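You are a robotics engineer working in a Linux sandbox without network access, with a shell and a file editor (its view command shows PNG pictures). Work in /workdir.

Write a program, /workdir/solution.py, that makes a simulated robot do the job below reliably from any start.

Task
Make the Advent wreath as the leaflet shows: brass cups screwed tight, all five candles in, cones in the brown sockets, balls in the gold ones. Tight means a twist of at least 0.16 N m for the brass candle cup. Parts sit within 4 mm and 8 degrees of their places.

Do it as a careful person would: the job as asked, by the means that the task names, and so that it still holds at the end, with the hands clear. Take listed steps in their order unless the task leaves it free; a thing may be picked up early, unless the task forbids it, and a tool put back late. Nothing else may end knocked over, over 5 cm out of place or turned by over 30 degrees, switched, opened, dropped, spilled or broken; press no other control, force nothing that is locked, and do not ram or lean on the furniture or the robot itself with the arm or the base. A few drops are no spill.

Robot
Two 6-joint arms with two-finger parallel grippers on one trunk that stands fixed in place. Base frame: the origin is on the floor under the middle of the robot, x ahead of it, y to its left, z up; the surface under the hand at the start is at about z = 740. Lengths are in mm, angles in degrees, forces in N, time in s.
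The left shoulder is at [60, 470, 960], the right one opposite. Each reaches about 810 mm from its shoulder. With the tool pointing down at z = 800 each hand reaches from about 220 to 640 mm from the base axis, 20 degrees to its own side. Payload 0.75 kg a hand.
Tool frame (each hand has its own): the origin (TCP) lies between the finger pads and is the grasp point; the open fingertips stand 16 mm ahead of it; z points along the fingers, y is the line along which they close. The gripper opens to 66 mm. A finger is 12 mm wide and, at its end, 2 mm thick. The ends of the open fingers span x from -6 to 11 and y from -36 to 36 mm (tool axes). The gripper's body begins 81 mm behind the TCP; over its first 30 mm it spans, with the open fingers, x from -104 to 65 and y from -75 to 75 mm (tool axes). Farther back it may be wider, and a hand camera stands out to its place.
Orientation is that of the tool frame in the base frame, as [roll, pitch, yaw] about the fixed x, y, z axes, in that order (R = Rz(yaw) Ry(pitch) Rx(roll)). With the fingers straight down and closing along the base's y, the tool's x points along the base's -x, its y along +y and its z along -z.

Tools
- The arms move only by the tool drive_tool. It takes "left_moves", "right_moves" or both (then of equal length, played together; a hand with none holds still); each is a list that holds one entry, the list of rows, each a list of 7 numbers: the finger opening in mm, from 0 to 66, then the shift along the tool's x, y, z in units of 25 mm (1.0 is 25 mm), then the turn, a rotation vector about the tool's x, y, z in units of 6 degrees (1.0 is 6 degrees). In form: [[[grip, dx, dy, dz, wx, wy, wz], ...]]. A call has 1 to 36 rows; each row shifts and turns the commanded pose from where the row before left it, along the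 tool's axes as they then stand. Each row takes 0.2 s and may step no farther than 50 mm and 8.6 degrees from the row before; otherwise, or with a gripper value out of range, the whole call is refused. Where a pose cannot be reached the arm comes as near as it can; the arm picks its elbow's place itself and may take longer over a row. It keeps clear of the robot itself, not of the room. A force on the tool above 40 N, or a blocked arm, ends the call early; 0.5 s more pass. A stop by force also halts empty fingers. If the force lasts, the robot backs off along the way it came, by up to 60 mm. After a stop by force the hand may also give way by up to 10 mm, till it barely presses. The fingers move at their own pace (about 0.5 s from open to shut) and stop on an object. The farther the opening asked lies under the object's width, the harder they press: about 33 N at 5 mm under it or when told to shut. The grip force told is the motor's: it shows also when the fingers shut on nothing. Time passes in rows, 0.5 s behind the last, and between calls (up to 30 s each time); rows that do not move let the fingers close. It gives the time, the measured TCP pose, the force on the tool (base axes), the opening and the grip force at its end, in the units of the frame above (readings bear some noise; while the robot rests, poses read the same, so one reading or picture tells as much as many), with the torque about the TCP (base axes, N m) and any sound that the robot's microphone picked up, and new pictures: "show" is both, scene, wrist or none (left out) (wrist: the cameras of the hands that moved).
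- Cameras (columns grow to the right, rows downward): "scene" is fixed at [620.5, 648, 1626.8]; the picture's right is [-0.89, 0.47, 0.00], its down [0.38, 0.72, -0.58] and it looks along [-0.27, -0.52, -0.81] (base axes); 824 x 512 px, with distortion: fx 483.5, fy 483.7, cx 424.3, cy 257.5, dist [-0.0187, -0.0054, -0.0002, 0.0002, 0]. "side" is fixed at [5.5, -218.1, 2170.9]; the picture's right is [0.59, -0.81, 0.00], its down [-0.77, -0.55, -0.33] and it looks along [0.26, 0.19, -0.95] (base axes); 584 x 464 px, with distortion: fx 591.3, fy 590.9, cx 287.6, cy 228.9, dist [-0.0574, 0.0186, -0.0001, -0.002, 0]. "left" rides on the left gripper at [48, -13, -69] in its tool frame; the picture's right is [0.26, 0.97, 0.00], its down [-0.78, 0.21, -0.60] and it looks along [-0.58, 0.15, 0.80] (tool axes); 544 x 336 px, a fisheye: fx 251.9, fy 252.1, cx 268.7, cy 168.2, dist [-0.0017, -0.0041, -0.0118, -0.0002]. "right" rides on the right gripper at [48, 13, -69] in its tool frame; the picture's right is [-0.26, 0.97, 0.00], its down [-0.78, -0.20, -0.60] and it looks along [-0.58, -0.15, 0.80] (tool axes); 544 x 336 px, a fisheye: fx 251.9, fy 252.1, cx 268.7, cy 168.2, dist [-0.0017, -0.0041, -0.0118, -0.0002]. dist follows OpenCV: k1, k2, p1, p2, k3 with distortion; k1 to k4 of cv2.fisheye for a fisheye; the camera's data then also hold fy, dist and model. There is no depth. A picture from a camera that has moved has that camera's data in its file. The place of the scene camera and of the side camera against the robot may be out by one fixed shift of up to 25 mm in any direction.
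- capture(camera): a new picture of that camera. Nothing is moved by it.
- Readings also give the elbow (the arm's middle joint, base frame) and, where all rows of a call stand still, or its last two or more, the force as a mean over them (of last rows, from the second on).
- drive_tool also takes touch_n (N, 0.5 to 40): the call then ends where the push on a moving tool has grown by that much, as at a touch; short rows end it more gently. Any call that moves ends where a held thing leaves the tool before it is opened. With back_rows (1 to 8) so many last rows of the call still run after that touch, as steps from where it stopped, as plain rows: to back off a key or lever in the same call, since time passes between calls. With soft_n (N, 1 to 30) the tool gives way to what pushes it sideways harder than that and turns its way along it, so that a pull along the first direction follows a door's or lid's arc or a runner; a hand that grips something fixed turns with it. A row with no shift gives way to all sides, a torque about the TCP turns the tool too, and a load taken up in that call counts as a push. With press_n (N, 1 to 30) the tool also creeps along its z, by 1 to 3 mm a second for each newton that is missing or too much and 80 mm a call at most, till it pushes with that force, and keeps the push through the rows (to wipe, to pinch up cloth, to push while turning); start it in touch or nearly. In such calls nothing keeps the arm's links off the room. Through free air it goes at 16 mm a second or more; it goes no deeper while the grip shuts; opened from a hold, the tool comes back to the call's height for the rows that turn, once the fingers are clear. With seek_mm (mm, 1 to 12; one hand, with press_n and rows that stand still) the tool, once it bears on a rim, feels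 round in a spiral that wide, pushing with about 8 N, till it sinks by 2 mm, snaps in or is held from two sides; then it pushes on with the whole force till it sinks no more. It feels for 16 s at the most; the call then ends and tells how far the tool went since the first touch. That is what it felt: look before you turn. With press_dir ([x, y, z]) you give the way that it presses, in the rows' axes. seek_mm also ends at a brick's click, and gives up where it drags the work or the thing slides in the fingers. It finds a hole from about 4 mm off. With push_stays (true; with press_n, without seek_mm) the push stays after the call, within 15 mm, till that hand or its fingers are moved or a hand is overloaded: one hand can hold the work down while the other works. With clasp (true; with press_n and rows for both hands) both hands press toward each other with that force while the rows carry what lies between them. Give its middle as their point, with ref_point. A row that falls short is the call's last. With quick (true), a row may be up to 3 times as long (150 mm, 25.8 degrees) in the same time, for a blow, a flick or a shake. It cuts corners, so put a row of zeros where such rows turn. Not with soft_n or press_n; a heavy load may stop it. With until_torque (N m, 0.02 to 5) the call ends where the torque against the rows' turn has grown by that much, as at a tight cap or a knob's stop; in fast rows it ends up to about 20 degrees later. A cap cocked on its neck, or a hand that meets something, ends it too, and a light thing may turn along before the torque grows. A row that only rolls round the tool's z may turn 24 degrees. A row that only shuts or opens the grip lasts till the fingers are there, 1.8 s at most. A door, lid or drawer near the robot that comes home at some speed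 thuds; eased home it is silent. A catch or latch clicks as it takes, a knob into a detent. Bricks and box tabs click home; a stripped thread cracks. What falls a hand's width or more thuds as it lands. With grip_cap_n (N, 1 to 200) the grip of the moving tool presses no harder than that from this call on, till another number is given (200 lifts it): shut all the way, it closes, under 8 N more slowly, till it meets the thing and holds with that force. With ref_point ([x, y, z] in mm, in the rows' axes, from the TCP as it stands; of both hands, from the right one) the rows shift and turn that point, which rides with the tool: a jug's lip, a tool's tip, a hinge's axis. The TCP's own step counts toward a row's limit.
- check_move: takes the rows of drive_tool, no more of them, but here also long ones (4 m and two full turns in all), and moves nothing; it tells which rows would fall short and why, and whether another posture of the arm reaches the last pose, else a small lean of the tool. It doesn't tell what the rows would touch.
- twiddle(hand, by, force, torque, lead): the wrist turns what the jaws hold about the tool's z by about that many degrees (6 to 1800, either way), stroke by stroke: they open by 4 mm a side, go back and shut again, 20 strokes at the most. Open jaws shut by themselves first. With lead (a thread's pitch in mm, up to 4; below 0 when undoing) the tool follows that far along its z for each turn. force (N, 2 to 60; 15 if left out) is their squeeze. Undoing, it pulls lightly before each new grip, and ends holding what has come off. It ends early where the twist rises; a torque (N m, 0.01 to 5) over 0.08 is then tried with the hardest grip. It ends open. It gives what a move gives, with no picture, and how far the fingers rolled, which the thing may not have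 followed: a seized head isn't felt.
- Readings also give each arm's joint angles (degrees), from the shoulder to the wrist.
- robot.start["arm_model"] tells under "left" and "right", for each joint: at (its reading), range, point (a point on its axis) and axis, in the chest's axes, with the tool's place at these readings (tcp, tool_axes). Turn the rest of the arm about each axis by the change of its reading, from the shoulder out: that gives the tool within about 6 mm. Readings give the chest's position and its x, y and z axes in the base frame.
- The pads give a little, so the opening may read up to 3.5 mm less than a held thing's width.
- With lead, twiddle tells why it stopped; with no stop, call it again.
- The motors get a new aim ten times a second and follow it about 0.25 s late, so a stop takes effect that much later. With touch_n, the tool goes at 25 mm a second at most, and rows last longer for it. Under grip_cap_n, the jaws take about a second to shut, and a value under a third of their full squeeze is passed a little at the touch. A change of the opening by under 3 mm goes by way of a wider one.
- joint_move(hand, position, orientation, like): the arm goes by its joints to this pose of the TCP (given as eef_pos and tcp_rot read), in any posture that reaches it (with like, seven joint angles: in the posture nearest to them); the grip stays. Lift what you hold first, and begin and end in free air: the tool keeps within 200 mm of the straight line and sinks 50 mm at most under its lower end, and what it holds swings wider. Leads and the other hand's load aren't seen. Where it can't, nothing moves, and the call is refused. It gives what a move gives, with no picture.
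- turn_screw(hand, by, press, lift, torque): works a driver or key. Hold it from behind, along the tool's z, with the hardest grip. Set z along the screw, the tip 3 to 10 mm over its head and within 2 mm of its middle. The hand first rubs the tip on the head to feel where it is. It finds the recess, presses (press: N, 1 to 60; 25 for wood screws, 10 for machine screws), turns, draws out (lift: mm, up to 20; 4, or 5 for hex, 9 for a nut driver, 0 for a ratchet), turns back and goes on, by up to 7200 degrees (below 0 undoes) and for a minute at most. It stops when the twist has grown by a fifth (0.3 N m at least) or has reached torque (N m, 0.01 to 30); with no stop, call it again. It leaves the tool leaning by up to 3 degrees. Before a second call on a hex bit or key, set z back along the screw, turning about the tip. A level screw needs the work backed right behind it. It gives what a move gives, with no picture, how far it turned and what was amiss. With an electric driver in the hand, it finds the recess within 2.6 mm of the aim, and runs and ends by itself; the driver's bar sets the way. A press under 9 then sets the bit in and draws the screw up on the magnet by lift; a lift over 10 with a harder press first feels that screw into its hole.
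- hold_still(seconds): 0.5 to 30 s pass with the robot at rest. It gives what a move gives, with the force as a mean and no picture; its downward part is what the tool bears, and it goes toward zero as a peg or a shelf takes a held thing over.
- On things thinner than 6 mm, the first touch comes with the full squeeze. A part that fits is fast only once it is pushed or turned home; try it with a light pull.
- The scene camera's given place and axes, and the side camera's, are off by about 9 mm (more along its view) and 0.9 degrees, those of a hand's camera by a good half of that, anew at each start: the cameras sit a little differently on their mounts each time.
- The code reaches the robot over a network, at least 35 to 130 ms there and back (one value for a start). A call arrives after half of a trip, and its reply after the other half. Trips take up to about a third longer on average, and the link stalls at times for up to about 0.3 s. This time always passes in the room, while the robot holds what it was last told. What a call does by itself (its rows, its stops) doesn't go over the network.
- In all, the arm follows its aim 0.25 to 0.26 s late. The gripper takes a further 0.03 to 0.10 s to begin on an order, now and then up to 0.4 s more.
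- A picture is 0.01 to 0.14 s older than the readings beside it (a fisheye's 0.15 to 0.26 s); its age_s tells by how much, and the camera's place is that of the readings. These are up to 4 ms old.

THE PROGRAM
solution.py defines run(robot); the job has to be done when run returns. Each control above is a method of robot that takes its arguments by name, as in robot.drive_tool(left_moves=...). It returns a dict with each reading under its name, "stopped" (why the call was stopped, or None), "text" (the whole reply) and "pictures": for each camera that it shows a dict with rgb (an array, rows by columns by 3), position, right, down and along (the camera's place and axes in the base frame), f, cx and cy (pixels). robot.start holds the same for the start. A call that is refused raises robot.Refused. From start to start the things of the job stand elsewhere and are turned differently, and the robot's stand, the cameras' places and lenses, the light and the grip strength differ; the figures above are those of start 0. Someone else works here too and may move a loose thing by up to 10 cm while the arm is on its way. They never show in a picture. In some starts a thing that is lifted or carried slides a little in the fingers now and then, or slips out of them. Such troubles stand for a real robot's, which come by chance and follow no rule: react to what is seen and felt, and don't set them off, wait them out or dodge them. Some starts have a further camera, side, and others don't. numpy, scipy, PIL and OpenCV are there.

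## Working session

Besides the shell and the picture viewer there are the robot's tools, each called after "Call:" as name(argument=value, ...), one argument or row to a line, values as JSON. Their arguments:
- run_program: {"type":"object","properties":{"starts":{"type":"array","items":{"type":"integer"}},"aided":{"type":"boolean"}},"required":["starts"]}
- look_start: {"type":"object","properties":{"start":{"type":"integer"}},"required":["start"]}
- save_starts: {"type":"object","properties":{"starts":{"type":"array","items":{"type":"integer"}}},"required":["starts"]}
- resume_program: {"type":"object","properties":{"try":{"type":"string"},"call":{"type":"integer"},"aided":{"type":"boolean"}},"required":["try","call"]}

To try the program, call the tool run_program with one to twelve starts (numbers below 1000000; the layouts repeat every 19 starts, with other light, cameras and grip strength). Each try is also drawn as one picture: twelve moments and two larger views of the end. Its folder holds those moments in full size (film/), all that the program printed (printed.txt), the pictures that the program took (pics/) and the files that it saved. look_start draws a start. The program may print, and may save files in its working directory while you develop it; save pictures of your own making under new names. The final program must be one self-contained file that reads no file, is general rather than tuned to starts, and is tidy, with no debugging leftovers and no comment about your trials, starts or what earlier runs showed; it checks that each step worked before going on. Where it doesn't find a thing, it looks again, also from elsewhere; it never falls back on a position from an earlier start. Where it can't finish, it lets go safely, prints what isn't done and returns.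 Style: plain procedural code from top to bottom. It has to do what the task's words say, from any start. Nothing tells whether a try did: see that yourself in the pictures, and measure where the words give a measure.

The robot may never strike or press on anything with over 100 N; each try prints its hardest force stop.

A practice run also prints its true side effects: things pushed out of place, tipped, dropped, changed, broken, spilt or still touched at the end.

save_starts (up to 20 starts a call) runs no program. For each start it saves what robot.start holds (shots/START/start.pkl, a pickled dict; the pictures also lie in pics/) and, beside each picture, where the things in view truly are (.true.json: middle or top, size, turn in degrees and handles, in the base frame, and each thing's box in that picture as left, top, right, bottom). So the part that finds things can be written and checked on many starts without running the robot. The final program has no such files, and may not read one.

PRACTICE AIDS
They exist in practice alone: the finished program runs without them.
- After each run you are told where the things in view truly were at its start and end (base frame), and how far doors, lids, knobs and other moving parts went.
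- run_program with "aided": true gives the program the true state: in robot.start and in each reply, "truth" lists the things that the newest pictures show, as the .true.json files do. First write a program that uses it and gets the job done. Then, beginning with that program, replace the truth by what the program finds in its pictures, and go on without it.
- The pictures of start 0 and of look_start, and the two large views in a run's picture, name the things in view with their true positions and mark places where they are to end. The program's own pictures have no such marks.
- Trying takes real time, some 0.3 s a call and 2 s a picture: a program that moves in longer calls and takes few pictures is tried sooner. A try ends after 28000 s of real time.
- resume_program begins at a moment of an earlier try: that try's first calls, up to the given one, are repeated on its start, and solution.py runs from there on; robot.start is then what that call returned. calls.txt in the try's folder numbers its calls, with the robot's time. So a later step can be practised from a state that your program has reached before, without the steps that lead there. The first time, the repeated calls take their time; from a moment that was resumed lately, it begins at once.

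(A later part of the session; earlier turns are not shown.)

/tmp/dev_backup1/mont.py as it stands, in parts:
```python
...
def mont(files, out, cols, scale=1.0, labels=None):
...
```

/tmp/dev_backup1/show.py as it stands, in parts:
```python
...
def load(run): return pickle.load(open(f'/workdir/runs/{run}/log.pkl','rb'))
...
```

```bash
cd /workdir/runs/027_start215; head -c 1500 calls.txt; echo; ls pics | head -30; cat /workdir/dev/p5_things.py
```

```text
1 0.9 s joint_move
2 1.7 s joint_move
3 4.2 s drive_tool
4 6.2 s drive_tool
5 7.3 s drive_tool
6 7.4 s capture
7 9.1 s drive_tool
8 10.2 s drive_tool
9 10.3 s capture
10 13.7 s drive_tool
11 14.7 s drive_tool
12 14.9 s capture
13 17.1 s drive_tool
14 18.1 s drive_tool
15 18.5 s capture
16 21.1 s drive_tool
17 22.2 s drive_tool
18 22.3 s capture
19 24.8 s drive_tool
20 25.9 s drive_tool
21 26.0 s capture
22 28.5 s drive_tool
23 29.6 s drive_tool
24 29.8 s capture
25 32.9 s drive_tool
26 33.9 s drive_tool
27 34.0 s capture
28 36.4 s drive_tool
29 37.4 s drive_tool
30 37.6 s capture
31 40.1 s drive_tool
32 42.8 s drive_tool
33 43.8 s drive_tool
34 44.1 s capture
35 46.3 s drive_tool
36 47.3 s drive_tool
37 47.4 s capture
38 50.9 s drive_tool
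39 51.9 s drive_tool
40 52.0 s capture
41 54.7 s drive_tool
42 55.8 s drive_tool
43 56.0 s capture
44 58.7 s drive_tool
45 59.8 s drive_tool
46 59.9 s capture
47 62.8 s drive_tool
48 63.9 s drive_tool
49 64.0 s capture
50 66.5 s drive_tool
51 67.6 s drive_tool
52 67.7 s capture
53 71.1 s drive_tool
54 72.2 s drive_tool
55 72.3 s capture
56 74.9 s drive_tool
57 76.0 s drive_tool
58 76.1 s capture
59 79.0 s drive_tool
60 82.2 s drive_tool
61 83.3 s drive_tool
62 83.5 s capture
63 85.5 s drive_tool
64 86.5 s drive_tool
65 86.7 s capture
66 88.6 s drive_tool
67 89.7 s drive_tool
68 89.8 s capture
69 93.5 s drive_tool
70 94.6 s drive_tool
71 94.7 s capture
72 98.5 s drive_tool
73 99.5 s drive_tool
74 99.7 s capture
75 102.3 s drive_tool
76 103.3 
000_left.json
000_left.png
000_right.json
000_right.png
000_scene.json
000_scene.png
000_side.json
000_side.png
007_right.json
007_right.png
010_right.json
010_right.png
014_right.json
014_right.png
017_right.json
017_right.png
021_right.json
021_right.png
024_right.json
024_right.png
028_right.json
028_right.png
032_right.json
032_right.png
035_right.json
035_right.png
040_left.json
040_left.png
044_left.json
044_left.png


# ---------------------------------------------------------------- the parts

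# A part is a dict: kind, p (the middle of its foot), axis (foot to top), place (on the ring, or None), home.
PICKS = ("cone", "ball")
BELONGS = {"cup": (2, 5, 8, 11), "pillar": (CENTRE,), "cone": (0, 3, 6, 9), "ball": (1, 4, 7, 10),
           "candle": (2, 5, 8, 11)}
COLOUR = {"cup": "gold", "pillar": "wax", "cone": "cone", "ball": "gold", "candle": "red"}
SHAPE = {"cup": [(0, 0), (20, 0), (20, 12), (14, 12), (14, 36), (0, 36)],
         "pillar": [(0, 0), (25, 0), (25, 95), (19.5, 100), (0, 100)],
         "cone": [(0, 24), (9, 25), (14.5, 31), (16, 39), (14.5, 49), (11, 57), (6.5, 64), (3, 69), (0, 69)],
         "ball": [(19 * np.sin(a), 48 - 19 * np.cos(a)) for a in np.radians(np.arange(0, 181, 15))],
         "candle": [(0, 0), (10.5, 0), (10.5, 20), (7.2, 142), (5, 150), (0, 150)]}
STEM = tube(2.75, 0, 26)
# Each part as a few balls along its axis: height and radius.
BLOBS = {"cup": [(8, 18), (26, 14)], "pillar": [(25, 24), (60, 24), (94, 20)], "cone": [(38, 15), (55, 11)],
         "ball": [(48, 19)], "candle": [(50, 9), (80, 8), (110, 8), (140, 7)]}
MIDDLE = {"cup": 20.0, "pillar": 75.0, "cone": 42.0, "ball": 48.0, "candle": 90.0}
# The angles from upright at which a part can rest.
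TILTS = {"cup": (0, 104, 180), "pillar": (0, 90), "cone": (0, 86, 111), "ball": (0, 70, 97), "candle": (0, 91)}
# Heights above the table of a part's foot: where it meets its place, and where it ends.
MOUTH = {"cup": 30.5, "pillar": 22.4, "cone": 38.0, "ball": 38.0, "candle": 58.0}
SEAT = {"cup": 22.0, "pillar": 10.0, "cone": 20.0, "ball": 20.0, "candle": 35.0}
THREAD = 3.0
# The wooden holders: length, width and height.
BOXES = {"rack": (224.0, 62.0, 32.0), "block": (256.0, 130.0, 25.0)}
HOLE_FLOOR = 5.5
LEAFLET_WIDTH, LEAFLET_LEAN, LEAFLET_HEIGHT = 424.0, np.radians(18), 285.0


def new_part(kind, p, axis=UP, place=None):
    return {"kind": kind, "p": p, "axis": axis, "place": place, "home": False}


def forget(thing):
    WORLD["things"] = [t for t in WORLD["things"] if t is not thing]


def loose(kind):
    return [t for t in WORLD["things"] if t["kind"] == kind and t["place"] is None]


def usable(kind):
    """The places that can take a part of this kind."""
    return [k for k in BELONGS[kind] if kind != "candle" or k not in unfinished("cup")]


def unfinished(kind):
    parts = mounted(kind)
    return [k for k in BELONGS[kind] if k not in parts or not parts[k]["home"]]


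def standing(thing):
    return thing["axis"][2] > 0.95


def middle_of(thing):
    return thing["p"] + MIDDLE[thing["kind"]] * thing["axis"]


def tilt_of(thing):
    return np.degrees(np.arccos(np.clip(thing["axis"][2], -1, 1)))


def tilted(heading, tilt):
    return rot_z(np.radians(heading)) @ rot_y(np.radians(tilt)) @ UP


def resting(kind, point, heading, tilt):
    """A part that rests on level ground with its middle over this point."""
    axis = tilted(heading, tilt)
    lift = (SLICES[kind] @ [np.hypot(*axis[:2]), -axis[2]]).max()
    return new_part(kind, point + lift * UP - MIDDLE[kind] * axis * [1, 1, 0], axis)


def axes_along(axis):
    side = unit(np.cross(UP, axis) + [0, 1e-6, 0])
    return np.array([np.cross(side, axis), side, axis]).T


def slices(kind):
    """A part's radius and height at close steps, with its stem or wick."""
    profile = np.array(SHAPE[kind][1:-1][::3 if kind == "ball" else 1], float)
    if kind in PICKS:
        profile = np.vstack([STEM[1], (STEM[1][0], 23), profile, (4, SHAPE[kind][-1][1])])
    elif kind != "cup":
        profile = np.vstack([profile, (2, profile[-1, 1] + 8)])
    steps = [np.linspace(a, b, int((b[1] - a[1]) / 20) + 1, endpoint=False) for a, b in zip(profile, profile[1:])]
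    return np.vstack(steps + [profile[-1]])


SLICES = {kind: slices(kind) for kind in SHAPE}


def held_part(hand, tool=None):
    """What the hand holds, as a part in the base frame."""
    held, (p, R) = ARM[hand]["held"], tool or here(hand)
    return new_part(held["kind"], p + R @ held["p"], R @ held["axis"])


def pieces(thing):
    """A part as convex pieces, each a set of points."""
    rim = radial(np.arange(10) * np.pi / 5)
    hoops = [thing["p"] + (r * rim + z * UP) @ axes_along(thing["axis"]).T for r, z in SLICES[thing["kind"]]]
    return [np.vstack(pair) for pair in zip(hoops, hoops[1:])]


def with_depth(view, ignore=None, hold=True):
    """The picture together with a map of how far one sees before some known part is in the way."""
    things = [t for t in WORLD["things"] if t is not ignore]
    if hold and ARM[view["hand"]]["held"]:
        things.append(held_part(view["hand"], view["tool"]))
    depth = np.full(view["free"].shape, 1e4, np.float32)
    blocks = [(np.linalg.norm(points - view["c"], axis=1).max() + 8, points) for t in things for points in pieces(t)
              if ((points - view["c"]) @ view["R"][:, 2]).min() > 0]
    for distance, points in sorted(blocks, key=lambda block: -block[0]):
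        paint(view, depth, points, distance, grow=2)
    return dict(view, depth=depth)


def part_edges(kind, above, material):
    """The edges of a part from some height up, in a frame that lies at its middle."""
    def edges(eye):
        step = np.linalg.norm(eye) / 90
        eye = eye + MIDDLE[kind] * UP
        P, M = silhouette(SHAPE[kind], eye, step)
        found = [(P, M, material, 0)]
        if kind == "pillar":
            top = P[:, 2] > 94
            rim, outward = circle(*SHAPE[kind][2], eye, step)
            near = ((eye - rim) * rim)[:, :2].sum(1) > 0
            found = [(P[top], M[top], material, 0), (P[~top], M[~top], "any", 0), (rim[near], outward[near], "any", 0)]
        if kind in PICKS:
            P, M = silhouette(STEM, eye, step / 2)
            keep = (P[:, 2] < 21) & ~pierces(SHAPE[kind], eye, P + 3 * UP)
            end = P[:, 2] < 0.1
            found += [(P[keep & ~end], M[keep & ~end], "stem", 1), (P[keep & end], M[keep & end], "stem", 2)]
        return [(P[P[:, 2] > above] - MIDDLE[kind] * UP, M[P[:, 2] > above], *rest) for P, M, *rest in found]
    return edges


def fit_part(views, thing, prior, off_by, above=-1.0, material=None):
    """Fit a part's outline; the result's p and axis are those of a part."""
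    kind, middle = thing["kind"], middle_of(thing)
    scale = max(v["f"] / np.linalg.norm(v["c"] - middle) for v in views)
    spans = np.clip(np.round(off_by * scale * np.array([1.3, 0.8, 0.45, 0.25, 0.15])), 3, 40)
    found = fit(views, part_edges(kind, above, material or COLOUR[kind]), middle, axes_along(thing["axis"]), prior, spans,
                slack=max(1.0, scale * (1.2 if kind == "cone" else 0.35)))
    found["axis"] = found["R"][:, 2]
    found["p"] = found["p"] - MIDDLE[kind] * found["axis"]
    return found


def fit_resting(views, thing, off_by, close=False):
    """Fit a part that rests about where it is thought to be; close to it, the arm's error in height shows."""
    kind, above = thing["kind"], -1.0
    if thing["place"] is not None:
        prior, above = doubt([off_by, off_by, 2.0], 3.0), MOUTH[kind] - SEAT[kind] - 10 * (kind == "cup")
    elif not standing(thing):
        prior = doubt([off_by, off_by, 3.0], [3.0, 3.0, 10.0])
    else:
        prior = doubt([off_by, off_by, 3.0 if close else 1.0], 0.7)
        above = 30.0 if kind == "candle" else 24.0 if in_block(thing) else -1.0
    return fit_part(views, thing, prior, off_by, above, "any" if close and kind == "pillar" else None)


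def fit_seated(views, thing):
    """Fit a part at its place; the result also tells whether it stands upright and at its full depth there."""
    kind = thing["kind"]
    seat = spot(thing["place"], SEAT[kind] + THREAD * (kind == "cup" and not thing["home"]))
    found = fit_resting(views, dict(thing, p=seat), 3)
    if kind in ("pillar", *PICKS):
        again = fit_part(views, dict(thing, p=found["p"] + 3 * UP), doubt([2, 2, 8], 3), 4, MOUTH[kind] - SEAT[kind])
        found = again if again["count"] > 1.06 * found["count"] + 3 else found
    off = found["off"] = found["p"] + MIDDLE[kind] * (found["axis"] - UP) - seat
    found["sits"] = np.hypot(off[0], off[1]) < 7 and off[2] < 4 and tilt_of(found) < 7
    return found


def fit_leaning(views, thing, outline):
    """A clearly better fit than this outline, for a part that leans on something; else None."""
    kind, middle, axes = thing["kind"], middle_of(thing), axes_along(thing["axis"])
    leans = [thing["axis"]] + [axes @ tilted(heading, 22) for heading in range(0, 360, 60)]
    best = max((fit_part(views, new_part(kind, middle - MIDDLE[kind] * axis, axis), doubt(8, 15), 9) for axis in leans),
               key=lambda f: f["share"])
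    return best if best["share"] > max(0.6, outline["share"] + 0.2) else None


# ---------------------------------------------------------------- surveying the table

def colour_at(views, material, groups):
    """A material's mean strength at each group of points; a picture counts where it shows all of them."""
    total, weight = 0.0, 0.15
    for view in views:
        uv = project(view, groups)
        seen = sample(view["free"], uv).min(1) * (300 / np.linalg.norm(groups[:, 0] - view["c"], axis=1)) ** 2
        total, weight = total + seen * sample(view["maps"][material], uv).mean(1), weight + seen
    return total / weight


def votes(views, kind, feet, axis):
    """How much the pictures look as if a part were at each of these spots."""
    total, weight = np.zeros(len(feet)), np.full(len(feet), 0.15)
    blobs = BLOBS[kind][-1:] if kind == "pillar" and axis[2] > 0.95 else BLOBS[kind]    # its sides are in shade
    for view in views:
        inside, outside = [], []
        for z, r in blobs:
            centre = feet + z * axis
            sight = unit(centre - view["c"])
            side = unit(np.cross(sight, axis))
            rise = np.cross(side, sight)
            inside += [centre + 0.6 * r * d for d in (side, -side, rise, -rise)]
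            outside += [centre + (r + 7) * d for d in (side, -side)]
            if z == blobs[-1][0]:
                outside.append(centre + (r + 14) * rise)
            if z == blobs[0][0] and kind != "candle":
                outside.append(centre - (r + 14) * rise)
        uv = project(view, np.stack(inside + outside, 1))
        value, n = sample(view["maps"][COLOUR[kind]], uv), len(inside)
        seen = sample(view["free"], uv[:, :n]).min(1) * (300 / np.linalg.norm(feet - view["c"], axis=1)) ** 2
        total += seen * (value[:, :n].mean(1) - value[:, n:].mean(1))
        weight += seen
    return total / weight


def box_distance(name, points):
    """How far points are from a wooden holder: sideways, and above it."""
    p, R = WORLD["boxes"][name]
    local = (points - p) @ R
    return (np.abs(local[:, :2]) - np.array(BOXES[name][:2]) / 2).max(1), local[:, 2] - BOXES[name][2]


def ground_under(points):
    """The height above the table of what a part would rest on at these points."""
    height = 20.0 * (np.abs(np.linalg.norm((points - WORLD["ring"][0])[:, :2], axis=1) - RING_RADIUS) < 32)
    for name in WORLD["boxes"]:
        height[box_distance(name, points)[0] < 0] = BOXES[name][2]
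    return height


def in_block(thing):
    """Whether this is a pick that stands in one of the block's holes."""
    return (thing["kind"] in PICKS and standing(thing) and "block" in WORLD["boxes"]
            and box_distance("block", thing["p"][None])[0][0] < 0)


def nearest_views(views, thing):
    """The three closest pictures that show a part clear of the fingers."""
    points = [thing["p"] + z * thing["axis"] + r * d for z, r in BLOBS[thing["kind"]] for d in (*np.eye(3), *-np.eye(3))]
    return sorted(views, key=lambda v: np.linalg.norm(v["c"] - thing["p"])
                  + 1e3 * (1 - sample(v["free"], project(v, points)[None]).mean()))[:3]


def fit_lying(views, thing, off_by, tilts):
    """Fit a pick that has fallen over: at the best of these tilts, with its stem where the pictures show one."""
    kind, fits = thing["kind"], [fit_resting(views, thing, off_by)]
    middle = fits[0]["p"] + MIDDLE[kind] * fits[0]["axis"]
    for tilt in tilts:
        axes = np.array([tilted(heading, tilt) for heading in range(0, 360, 4)])
        stems = middle + axes[:, None] * (np.arange(4.0, 21, 4) - MIDDLE[kind])[:, None]
        side = 8 * unit(np.cross(axes, UP))[:, None]
        beside = np.maximum(colour_at(views, "stem", stems + side), colour_at(views, "stem", stems - side))
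        axis = axes[np.argmax(colour_at(views, "stem", stems) - beside)]
        fits.append(fit_resting(views, new_part(kind, middle - MIDDLE[kind] * axis, axis), off_by))
    return max(fits, key=lambda f: f["share"] + 0.1 * any(abs(tilt_of(f) - tilt) < 8 for tilt in TILTS[kind]))


def candidates(views, kind, tilt, most):
    """The likeliest poses of a kind of part that rests at this tilt, each checked by its outline."""
    X, Y = np.meshgrid(np.arange(PLATFORM_EDGE + 10, 800, 5.0), np.arange(-740.0, 700, 5.0))
    middles = np.stack([X.ravel(), Y.ravel(), np.full(X.size, TABLE)], -1)
    ground = ground_under(middles)
    if tilt == 0 and kind in ("candle", *PICKS):
        ground[ground == BOXES["block" if kind in PICKS else "rack"][2]] = HOLE_FLOOR
    model = resting(kind, np.zeros(3), 0, tilt)
    middles[:, 2] += ground + (model["p"] + MIDDLE[kind] * model["axis"])[2]
    middles = middles[leaflet_distance(middles) > 5]
    strength = np.concatenate([colour_at(views, COLOUR[kind], m[:, None]) for m in np.array_split(middles, 3)])
    middles = middles[np.argsort(-strength)[:max(1, min(4000, np.sum(strength > 0.3)))]]
    axes = [tilted(heading, tilt) for heading in range(0, 360, 20 if tilt % 180 else 360)]
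    score = np.array([votes(views, kind, middles - MIDDLE[kind] * axis, axis) for axis in axes])
    found = []
    while len(found) < most and score.max() > 0.12:
        i, j = np.unravel_index(np.argmax(score), score.shape)
        score[:, np.linalg.norm(middles - middles[j], axis=1) < 34] = 0
        guesses = [new_part(kind, middles[j] - MIDDLE[kind] * axes[i], axes[i])]
        near = nearest_views(views, guesses[0])
        if tilt % 180 and kind not in PICKS:
            guesses.append(new_part(kind, guesses[0]["p"] + SHAPE[kind][-1][1] * axes[i], axes[(i + 9) % 18]))
        outline = max((fit_lying(near, guess, 7, [tilt]) if tilt and kind in PICKS else fit_resting(near, guess, 7)
                       for guess in guesses), key=lambda f: f["share"])
        found.append(dict(new_part(kind, outline["p"], outline["axis"] if tilt else UP),
                          share=outline["share"] * (0.85 if tilt else 1)))
    return [t for t in found if leaflet_distance(middle_of(t)) > BLOBS[kind][0][1] / 2]


def likelihood(views, thing):
    return ramp(thing["share"], 0.15, 0.8) * votes(views, thing["kind"], thing["p"][None], thing["axis"])[0]


def wipe(views, material, points):
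    """Take a convex thing that is accounted for out of the pictures' colour maps."""
    for view in views:
        if ((points - view["c"]) @ view["R"][:, 2]).min() > 0:
            paint(view, view["maps"][material], points, 0, grow=1)


def explain(views, thing):
    """Add a part to the known ones."""
    WORLD["things"].append(thing)
    for points in pieces(thing):
        wipe(views, COLOUR[thing["kind"]], points)


def wipe_fittings(views):
    """Wipe out the ring's own brass and the leaflet's white card."""
    rim = radial(np.arange(10) * np.pi / 5)
    for place, radius, top in [(CENTRE, *DISH[2])] + [(k, *SOCKET[2]) for k in BELONGS["ball"]]:
        wipe(views, "gold", np.vstack([spot(place, z) + radius * rim for z in (top - 15, top)]))
    p, R = WORLD["leaflet"]
    tile = np.array([(z * np.tan(LEAFLET_LEAN), y, z) for z in (-5, 55) for y in (-60, 60)])
    for y in (-160, -55, 55, 160):
        for z in range(0, 250, 55):
            wipe(views, "wax", p + (tile + (z * np.tan(LEAFLET_LEAN), y, z)) @ R.T)


def list_seated(views):
    """Check every place of the ring for its part. One that has tipped there is a loose part,
    and a candle that leans in its cup is to be set in anew."""
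    WORLD["things"] = [t for t in WORLD["things"] if t["place"] is not None]
    seated = []
    for kind, places in BELONGS.items():
        for place in places:
            known = mounted(kind).get(place)
            thing = known or new_part(kind, spot(place, SEAT[kind]), place=place)
            near = [with_depth(view, thing) for view in nearest_views(views, thing)]
            outline = fit_seated(near, thing)
            thing["share"] = outline["share"]
            DEBUG('seated?', kind, place, known is not None, outline, likelihood(views, thing), outline['off'], tilt_of(outline))
            surely = thing["home"] and (kind == "cup" or (outline["share"] > 0.7 and outline["count"] > 40))
            if surely or likelihood(views, thing) > (0.08 if known else 0.3):
                thing["home"] &= kind == "cup" or outline["sits"]
                if kind == "candle" and tilt_of(outline) > 2.8 and WORLD["leaned"].count(place) < 2:
                    WORLD["leaned"].append(place)
                    thing["home"] = False
                leaning = None if thing["home"] else fit_leaning(near, thing, outline)
                seated.append(new_part(kind, leaning["p"], leaning["axis"]) if leaning and tilt_of(leaning) > 10 else thing)
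    WORLD["things"] = []
    for thing in seated:
        explain(views, thing)


def list_loose(views, tilts, least):
    """Add the parts that are still missing, likeliest first, as far as they are this likely."""
    views = [with_depth(view) for view in views]
    missing = {kind: len(places) - sum(t["kind"] == kind for t in WORLD["things"]) for kind, places in BELONGS.items()}
    found = [c for kind, n in missing.items() if n > 0 for tilt in TILTS[kind][:tilts]
             for c in candidates(views, kind, tilt, n + 4)]
    while found:
        scores = [likelihood(views, c) for c in found]
        thing = found.pop(int(np.argmax(scores)))
        if max(scores) < least:
            break
        if thing["share"] < 0.55:
            leaning = fit_leaning(nearest_views(views, thing), thing, thing)
            thing.update({key: leaning[key] for key in ("p", "axis")} if leaning else {})
        DEBUG('part', thing['kind'], thing['p'], thing['axis'], thing['share'], max(scores))
        explain(views, thing)
        missing[thing["kind"]] -= 1
        found = [c for c in found if missing[c["kind"]]]


def find_boxes(views):
    """Place the candle rack and the pick block by their redder wood."""
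    xs, ys = np.arange(100.0, 800, 5), np.arange(-740.0, 700, 5)
    layers = [top_view(view, "timber", xs, ys, TABLE + 28) for view in views]
    timber = sum(colour for colour, _ in layers) / (sum(seen for _, seen in layers) + 0.1)
    around = np.stack([*np.meshgrid(np.arange(-32, 33) * 5.0, np.arange(-32, 33) * 5.0, indexing="ij")], -1)
    table = np.stack(np.meshgrid(xs, ys, [TABLE], indexing="ij"), -1).reshape(-1, 3)
    for name, (length, width, _) in BOXES.items():
        best = []
        for yaw in np.radians(np.arange(0, 180, 3)):
            gap = (np.abs(around @ rot_z(yaw)[:2, :2]) - [length / 2, width / 2]).max(-1)
            inside, border = gap < 0, (gap > 0) & (gap < 20)
            score = cv2.filter2D(timber, -1, np.float32(inside / inside.sum() - border / border.sum()),
                                 borderType=cv2.BORDER_CONSTANT)
            best.append((score.max(), yaw, int(score.argmax())))
        score, yaw, i = max(best)
        DEBUG('box', name, table[i], np.degrees(yaw), score)
        if score > 0.15:
            WORLD["boxes"][name] = table[i], rot_z(yaw)
            timber[box_distance(name, table)[0].reshape(timber.shape) < 15] = 0


def leaflet_distance(points):
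    """How far points are from the leaflet, a tent card whose frame lies amid its front foot."""
    p, R = WORLD["leaflet"]
    x, y, z = np.moveaxis((points - p) @ R, -1, 0)
    depth = LEAFLET_HEIGHT * np.tan(LEAFLET_LEAN)
    face = (np.abs(x - depth) - depth) * np.cos(LEAFLET_LEAN) + z * np.sin(LEAFLET_LEAN)
    gaps = np.array([np.maximum(face, z - LEAFLET_HEIGHT), np.abs(y) - LEAFLET_WIDTH / 2])
    return np.where(gaps.min(0) > 0, np.hypot(*gaps), gaps.max(0))


def find_leaflet(views):
    """Place the leaflet where white card meets the table along its foot and both its sides."""
    slope, half = np.array([np.sin(LEAFLET_LEAN), 0, np.cos(LEAFLET_LEAN)]), LEAFLET_WIDTH / 2
    across = np.array([0.0, 1.0, 0.0])
    rim = [(y * across, -slope) for y in np.linspace(-190, 190, 12)]
    rim += [(s * half * across + h * slope, s * across) for s in (1, -1) for h in (10, 25, 40, 55, 70)]
    P, out = (np.array(x) for x in zip(*rim))
    X, Y = np.meshgrid(np.arange(480.0, 760, 6), np.arange(-300.0, 240, 10))
    feet = np.stack([X.ravel(), Y.ravel(), np.full(X.size, TABLE)], -1)
    best = []
    for yaw in np.radians(np.arange(-21, 22, 3)):
        score = np.zeros(len(feet))
        for view in views:
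            uv = [project(view, feet[:, None] + (P + d * out) @ rot_z(yaw).T) for d in (-6, 8)]
            white = [sample(view["maps"]["card"], u) for u in uv]
            score += ((white[0] - white[1]) * sample(view["free"], uv[0]) * sample(view["free"], uv[1])).sum(1)
        best.append((score.max(), yaw, int(score.argmax())))
    score, yaw, i = max(best)
    WORLD["leaflet"] = feet[i], rot_z(yaw)
    DEBUG('leaflet', feet[i], np.degrees(yaw), score)


def find_ring(views):
    """Place the ring by these pictures, wherever it is now."""
    views = [with_depth(view) for view in views]
    found = fit(views, ring_edges, *WORLD["ring"], doubt([10, 10, 2], [1, 1, 4]), (12, 8, 5, 3, 3))
    if found["share"] < 0.55:
        found = max(filter(None, map(search_ring, views)), key=lambda f: f["count"], default=None)
    if found is None:
        raise Trouble("the ring was not found")
    if 0 < len(mounted("cup")) < 4:
        turned = [fit(views, ring_edges, found["p"], rot_z(k * np.pi / 2) @ found["R"], doubt(2, 1), (3,)) for k in range(4)]
        DEBUG('quarters', [f['count'] for f in turned], [round(f['share'], 2) for f in turned])
        found = max(turned, key=lambda f: f["share"] + 0.08 * (f is turned[0]))
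    DEBUG('find ring', found, np.degrees(to_vector(found['R'])))
    set_ring(found["p"], found["R"])


def survey():
    """Look over the whole table with both hands, from somewhat different places each time."""
    dx, dy, turn = ((0, 0, 0), (-20, 20, 15), (10, -20, -15))[WORLD["surveys"] % 3]
    WORLD["surveys"] += 1
    views, of_ring = [], []
    for hand in sorted(SIDE, key=parked):
        s = SIDE[hand]
        for x, y, yaw, pitch in ((280, 50, -75, 0), (250, 130, -60, 2), (270, 170, -20, -10), (390, 330, -75, 5),
                                 (440, 450, 30, -20), (310, 400, -30, 0), (250, 440, 0, -10)):
            travel(hand, np.array([x + dx, s * (y + dy), 1000.0]), pointing(s * (yaw + turn), pitch), OPEN)
            views.append(look(hand))
            DEBUG('survey', views[-1])
        of_ring += views[-7:-4]
        park(hand)
    find_ring(of_ring)
    find_leaflet(views)
    find_boxes(views)
    list_seated(views)
    wipe_fittings(views)
    list_loose(views, 1, 0.55)
    list_loose(views, 3, 0.07)
    DEBUG('surveyed', views[-1])
```

View /workdir/runs/027_start215/film.png

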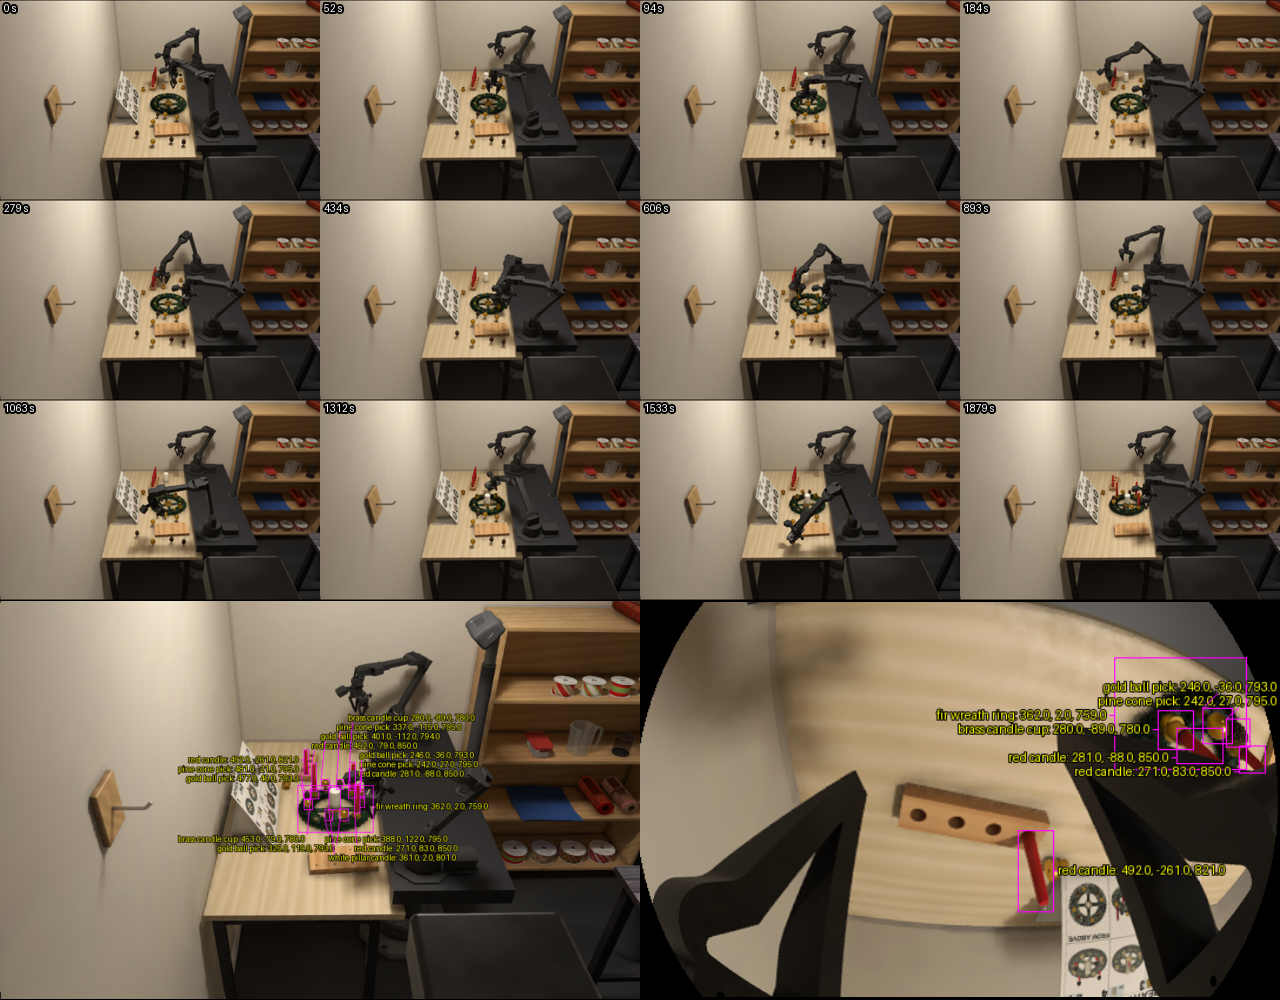

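```bash
cd /workdir/runs/027_start215; awk '$4=="capture" && $2>100 && $2<330 {printf "%s@%s ", $1, $2}' calls.txt; echo; ls pics | grep png | sed -n 28,90p | tr '\n' ' '; cat /workdir/mont.py | head -30
```

```text
77@103.5 80@106.5 84@112.5 87@115.5 90@118.7 93@123.7 96@128.7 99@132.5 102@135.6 106@174.1 109@176.8 114@182.0 122@192.3 125@195.1 128@199.0 131@203.9 134@208.8 137@213.5 140@216.6 144@223.2 147@226.1 150@230.0 153@234.9 156@239.9 159@244.6 162@247.7 166@280.4 169@283.0 174@288.0 177@291.8 181@295.2 190@302.7 195@307.3 198@309.8 201@312.4 
092_left.png 096_left.png 1002_left.png 1006_left.png 1010_left.png 1014_left.png 101_right.png 1023_left.png 1028_left.png 1031_left.png 1034_left.png 1039_left.png 1043_left.png 1046_left.png 104_right.png 1050_left.png 1063_left.png 1068_left.png 1071_left.png 1074_left.png 1080_left.png 1083_left.png 1087_left.png 108_right.png 1102_left.png 1107_left.png 1110_left.png 1113_left.png 1117_left.png 111_right.png 1120_left.png 1123_left.png 1126_left.png 1130_left.png 1141_left.png 1145_left.png 1149_left.png 1152_left.png 1155_left.png 1159_left.png 115_right.png 1173_left.png 1178_left.png 1181_left.png 1185_left.png 118_right.png 1191_left.png 1194_left.png 1198_left.png 1210_left.png 1215_left.png 1219_right.png 1223_right.png 122_right.png 1230_right.png 1234_right.png 1253_right.png 1256_right.png 1259_right.png 1267_right.png 1271_right.png 127_right.png 1288_right.png import sys, cv2, numpy as np
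def mont(files, out, cols, scale=1.0, labels=None):
    ims=[cv2.imread(f) if isinstance(f,str) else f for f in files]
    ims=[cv2.resize(i,None,fx=scale,fy=scale,interpolation=cv2.INTER_CUBIC if scale>1 else cv2.INTER_AREA) for i in ims]
    h=max(i.shape[0] for i in ims); w=max(i.shape[1] for i in ims)
    rows=(len(ims)+cols-1)//cols
    M=np.zeros((rows*h,cols*w,3),np.uint8)
    for k,i in enumerate(ims):
        i=i.copy()
        t=labels[k] if labels else (files[k][-34:] if isinstance(files[k],str) else str(k))
        cv2.putText(i,t,(3,14),cv2.FONT_HERSHEY_SIMPLEX,0.45,(0,255,255),1)
        M[(k//cols)*h:(k//cols)*h+i.shape[0],(k%cols)*w:(k%cols)*w+i.shape[1]]=i
    cv2.imwrite(out,M)
if __name__=='__main__':
    mont(sys.argv[4:],sys.argv[1],int(sys.argv[2]),float(sys.argv[3]))
```

```bash
cd /workdir/runs/027_start215; ls pics | grep png | sort -n | awk -F_ '$1>=96 && $1<=225' | tr '\n' ' '; python3 - <<'E'
import sys,glob,os
sys.path.insert(0,'/workdir')
from mont import mont
fs=sorted([f for f in glob.glob('pics/*.png') if 125<=int(os.path.basename(f).split('_')[0])<=165],key=lambda f:int(os.path.basename(f).split('_')[0]))
print(fs)
mont(fs[:12],'/workdir/v/m1.png',3,0.9)
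E
```

```text
096_left.png 101_right.png 104_right.png 108_right.png 111_right.png 115_right.png 118_right.png 122_right.png 127_right.png 130_right.png 135_right.png 144_right.png 148_right.png 151_right.png 154_right.png 158_right.png 161_right.png 164_right.png 169_left.png 172_left.png 175_left.png 179_left.png 182_left.png 185_left.png 189_left.png 194_right.png 197_right.png 202_right.png 205_right.png 210_right.png 219_right.png 224_right.png ['pics/127_right.png', 'pics/130_right.png', 'pics/135_right.png', 'pics/144_right.png', 'pics/148_right.png', 'pics/151_right.png', 'pics/154_right.png', 'pics/158_right.png', 'pics/161_right.png', 'pics/164_right.png']
```

View /workdir/v/m1.png

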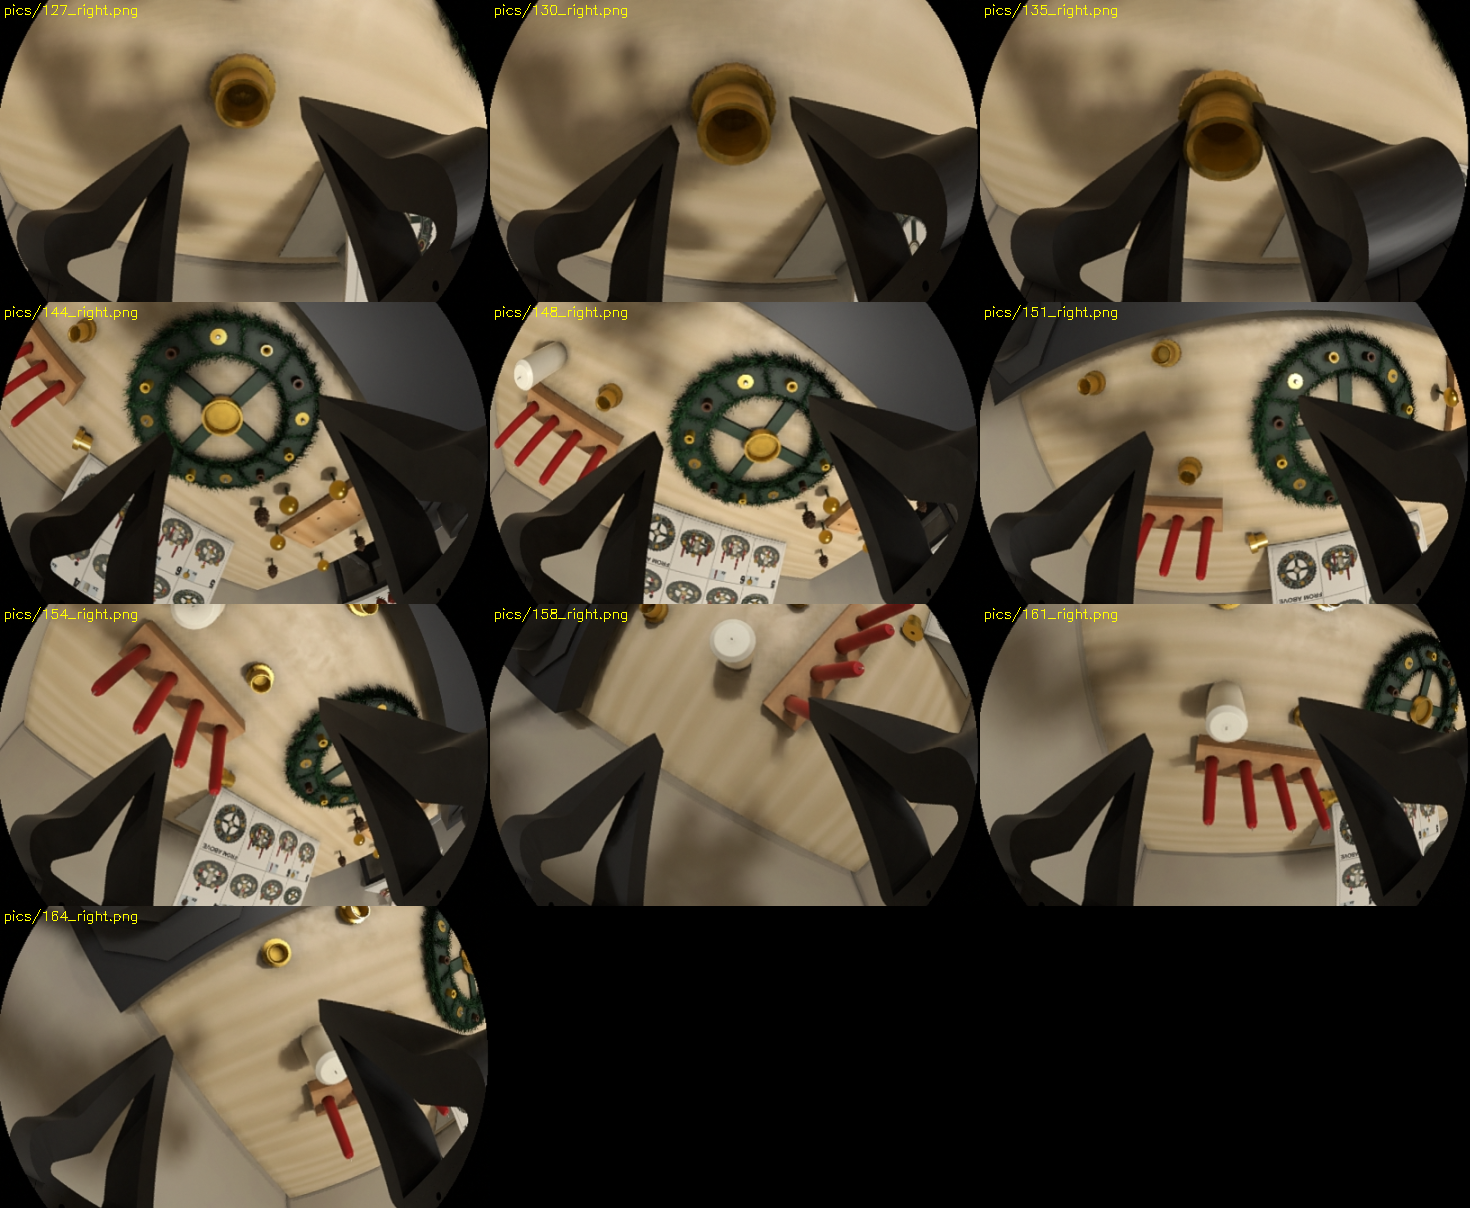

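```bash
cd /workdir/runs/027_start215; python3 - <<'E'
import sys,glob,os,json
sys.path.insert(0,'/workdir')
from mont import mont
n=lambda f:int(os.path.basename(f).split('_')[0])
fs=sorted([f for f in glob.glob('pics/*right.png') if 190<=n(f)<=1000],key=n)
import numpy as np
out=[]
for f in fs:
    j=json.load(open(f[:-3]+'json'))
    p=np.array(j['position'])
    if p[0]>430 and p[1]<-140 and p[2]<960: out.append(f); print(f,p.round(),np.round(j['along'],2))
mont(out[:12],'/workdir/v/m1.png',3,0.9)
E
```

```text
pics/371_right.png [ 438. -151.  908.] [-0.02  0.64 -0.77]
pics/375_right.png [ 441. -151.  872.] [-0.02  0.64 -0.77]
pics/460_right.png [ 580. -280.  836.] [ 0.16  0.95 -0.27]
pics/464_right.png [ 576. -254.  802.] [ 0.16  0.95 -0.27]
pics/520_right.png [ 520. -217.  880.] [ 0.65  0.38 -0.66]
pics/668_right.png [ 533. -233.  876.] [ 0.54  0.53 -0.65]
```

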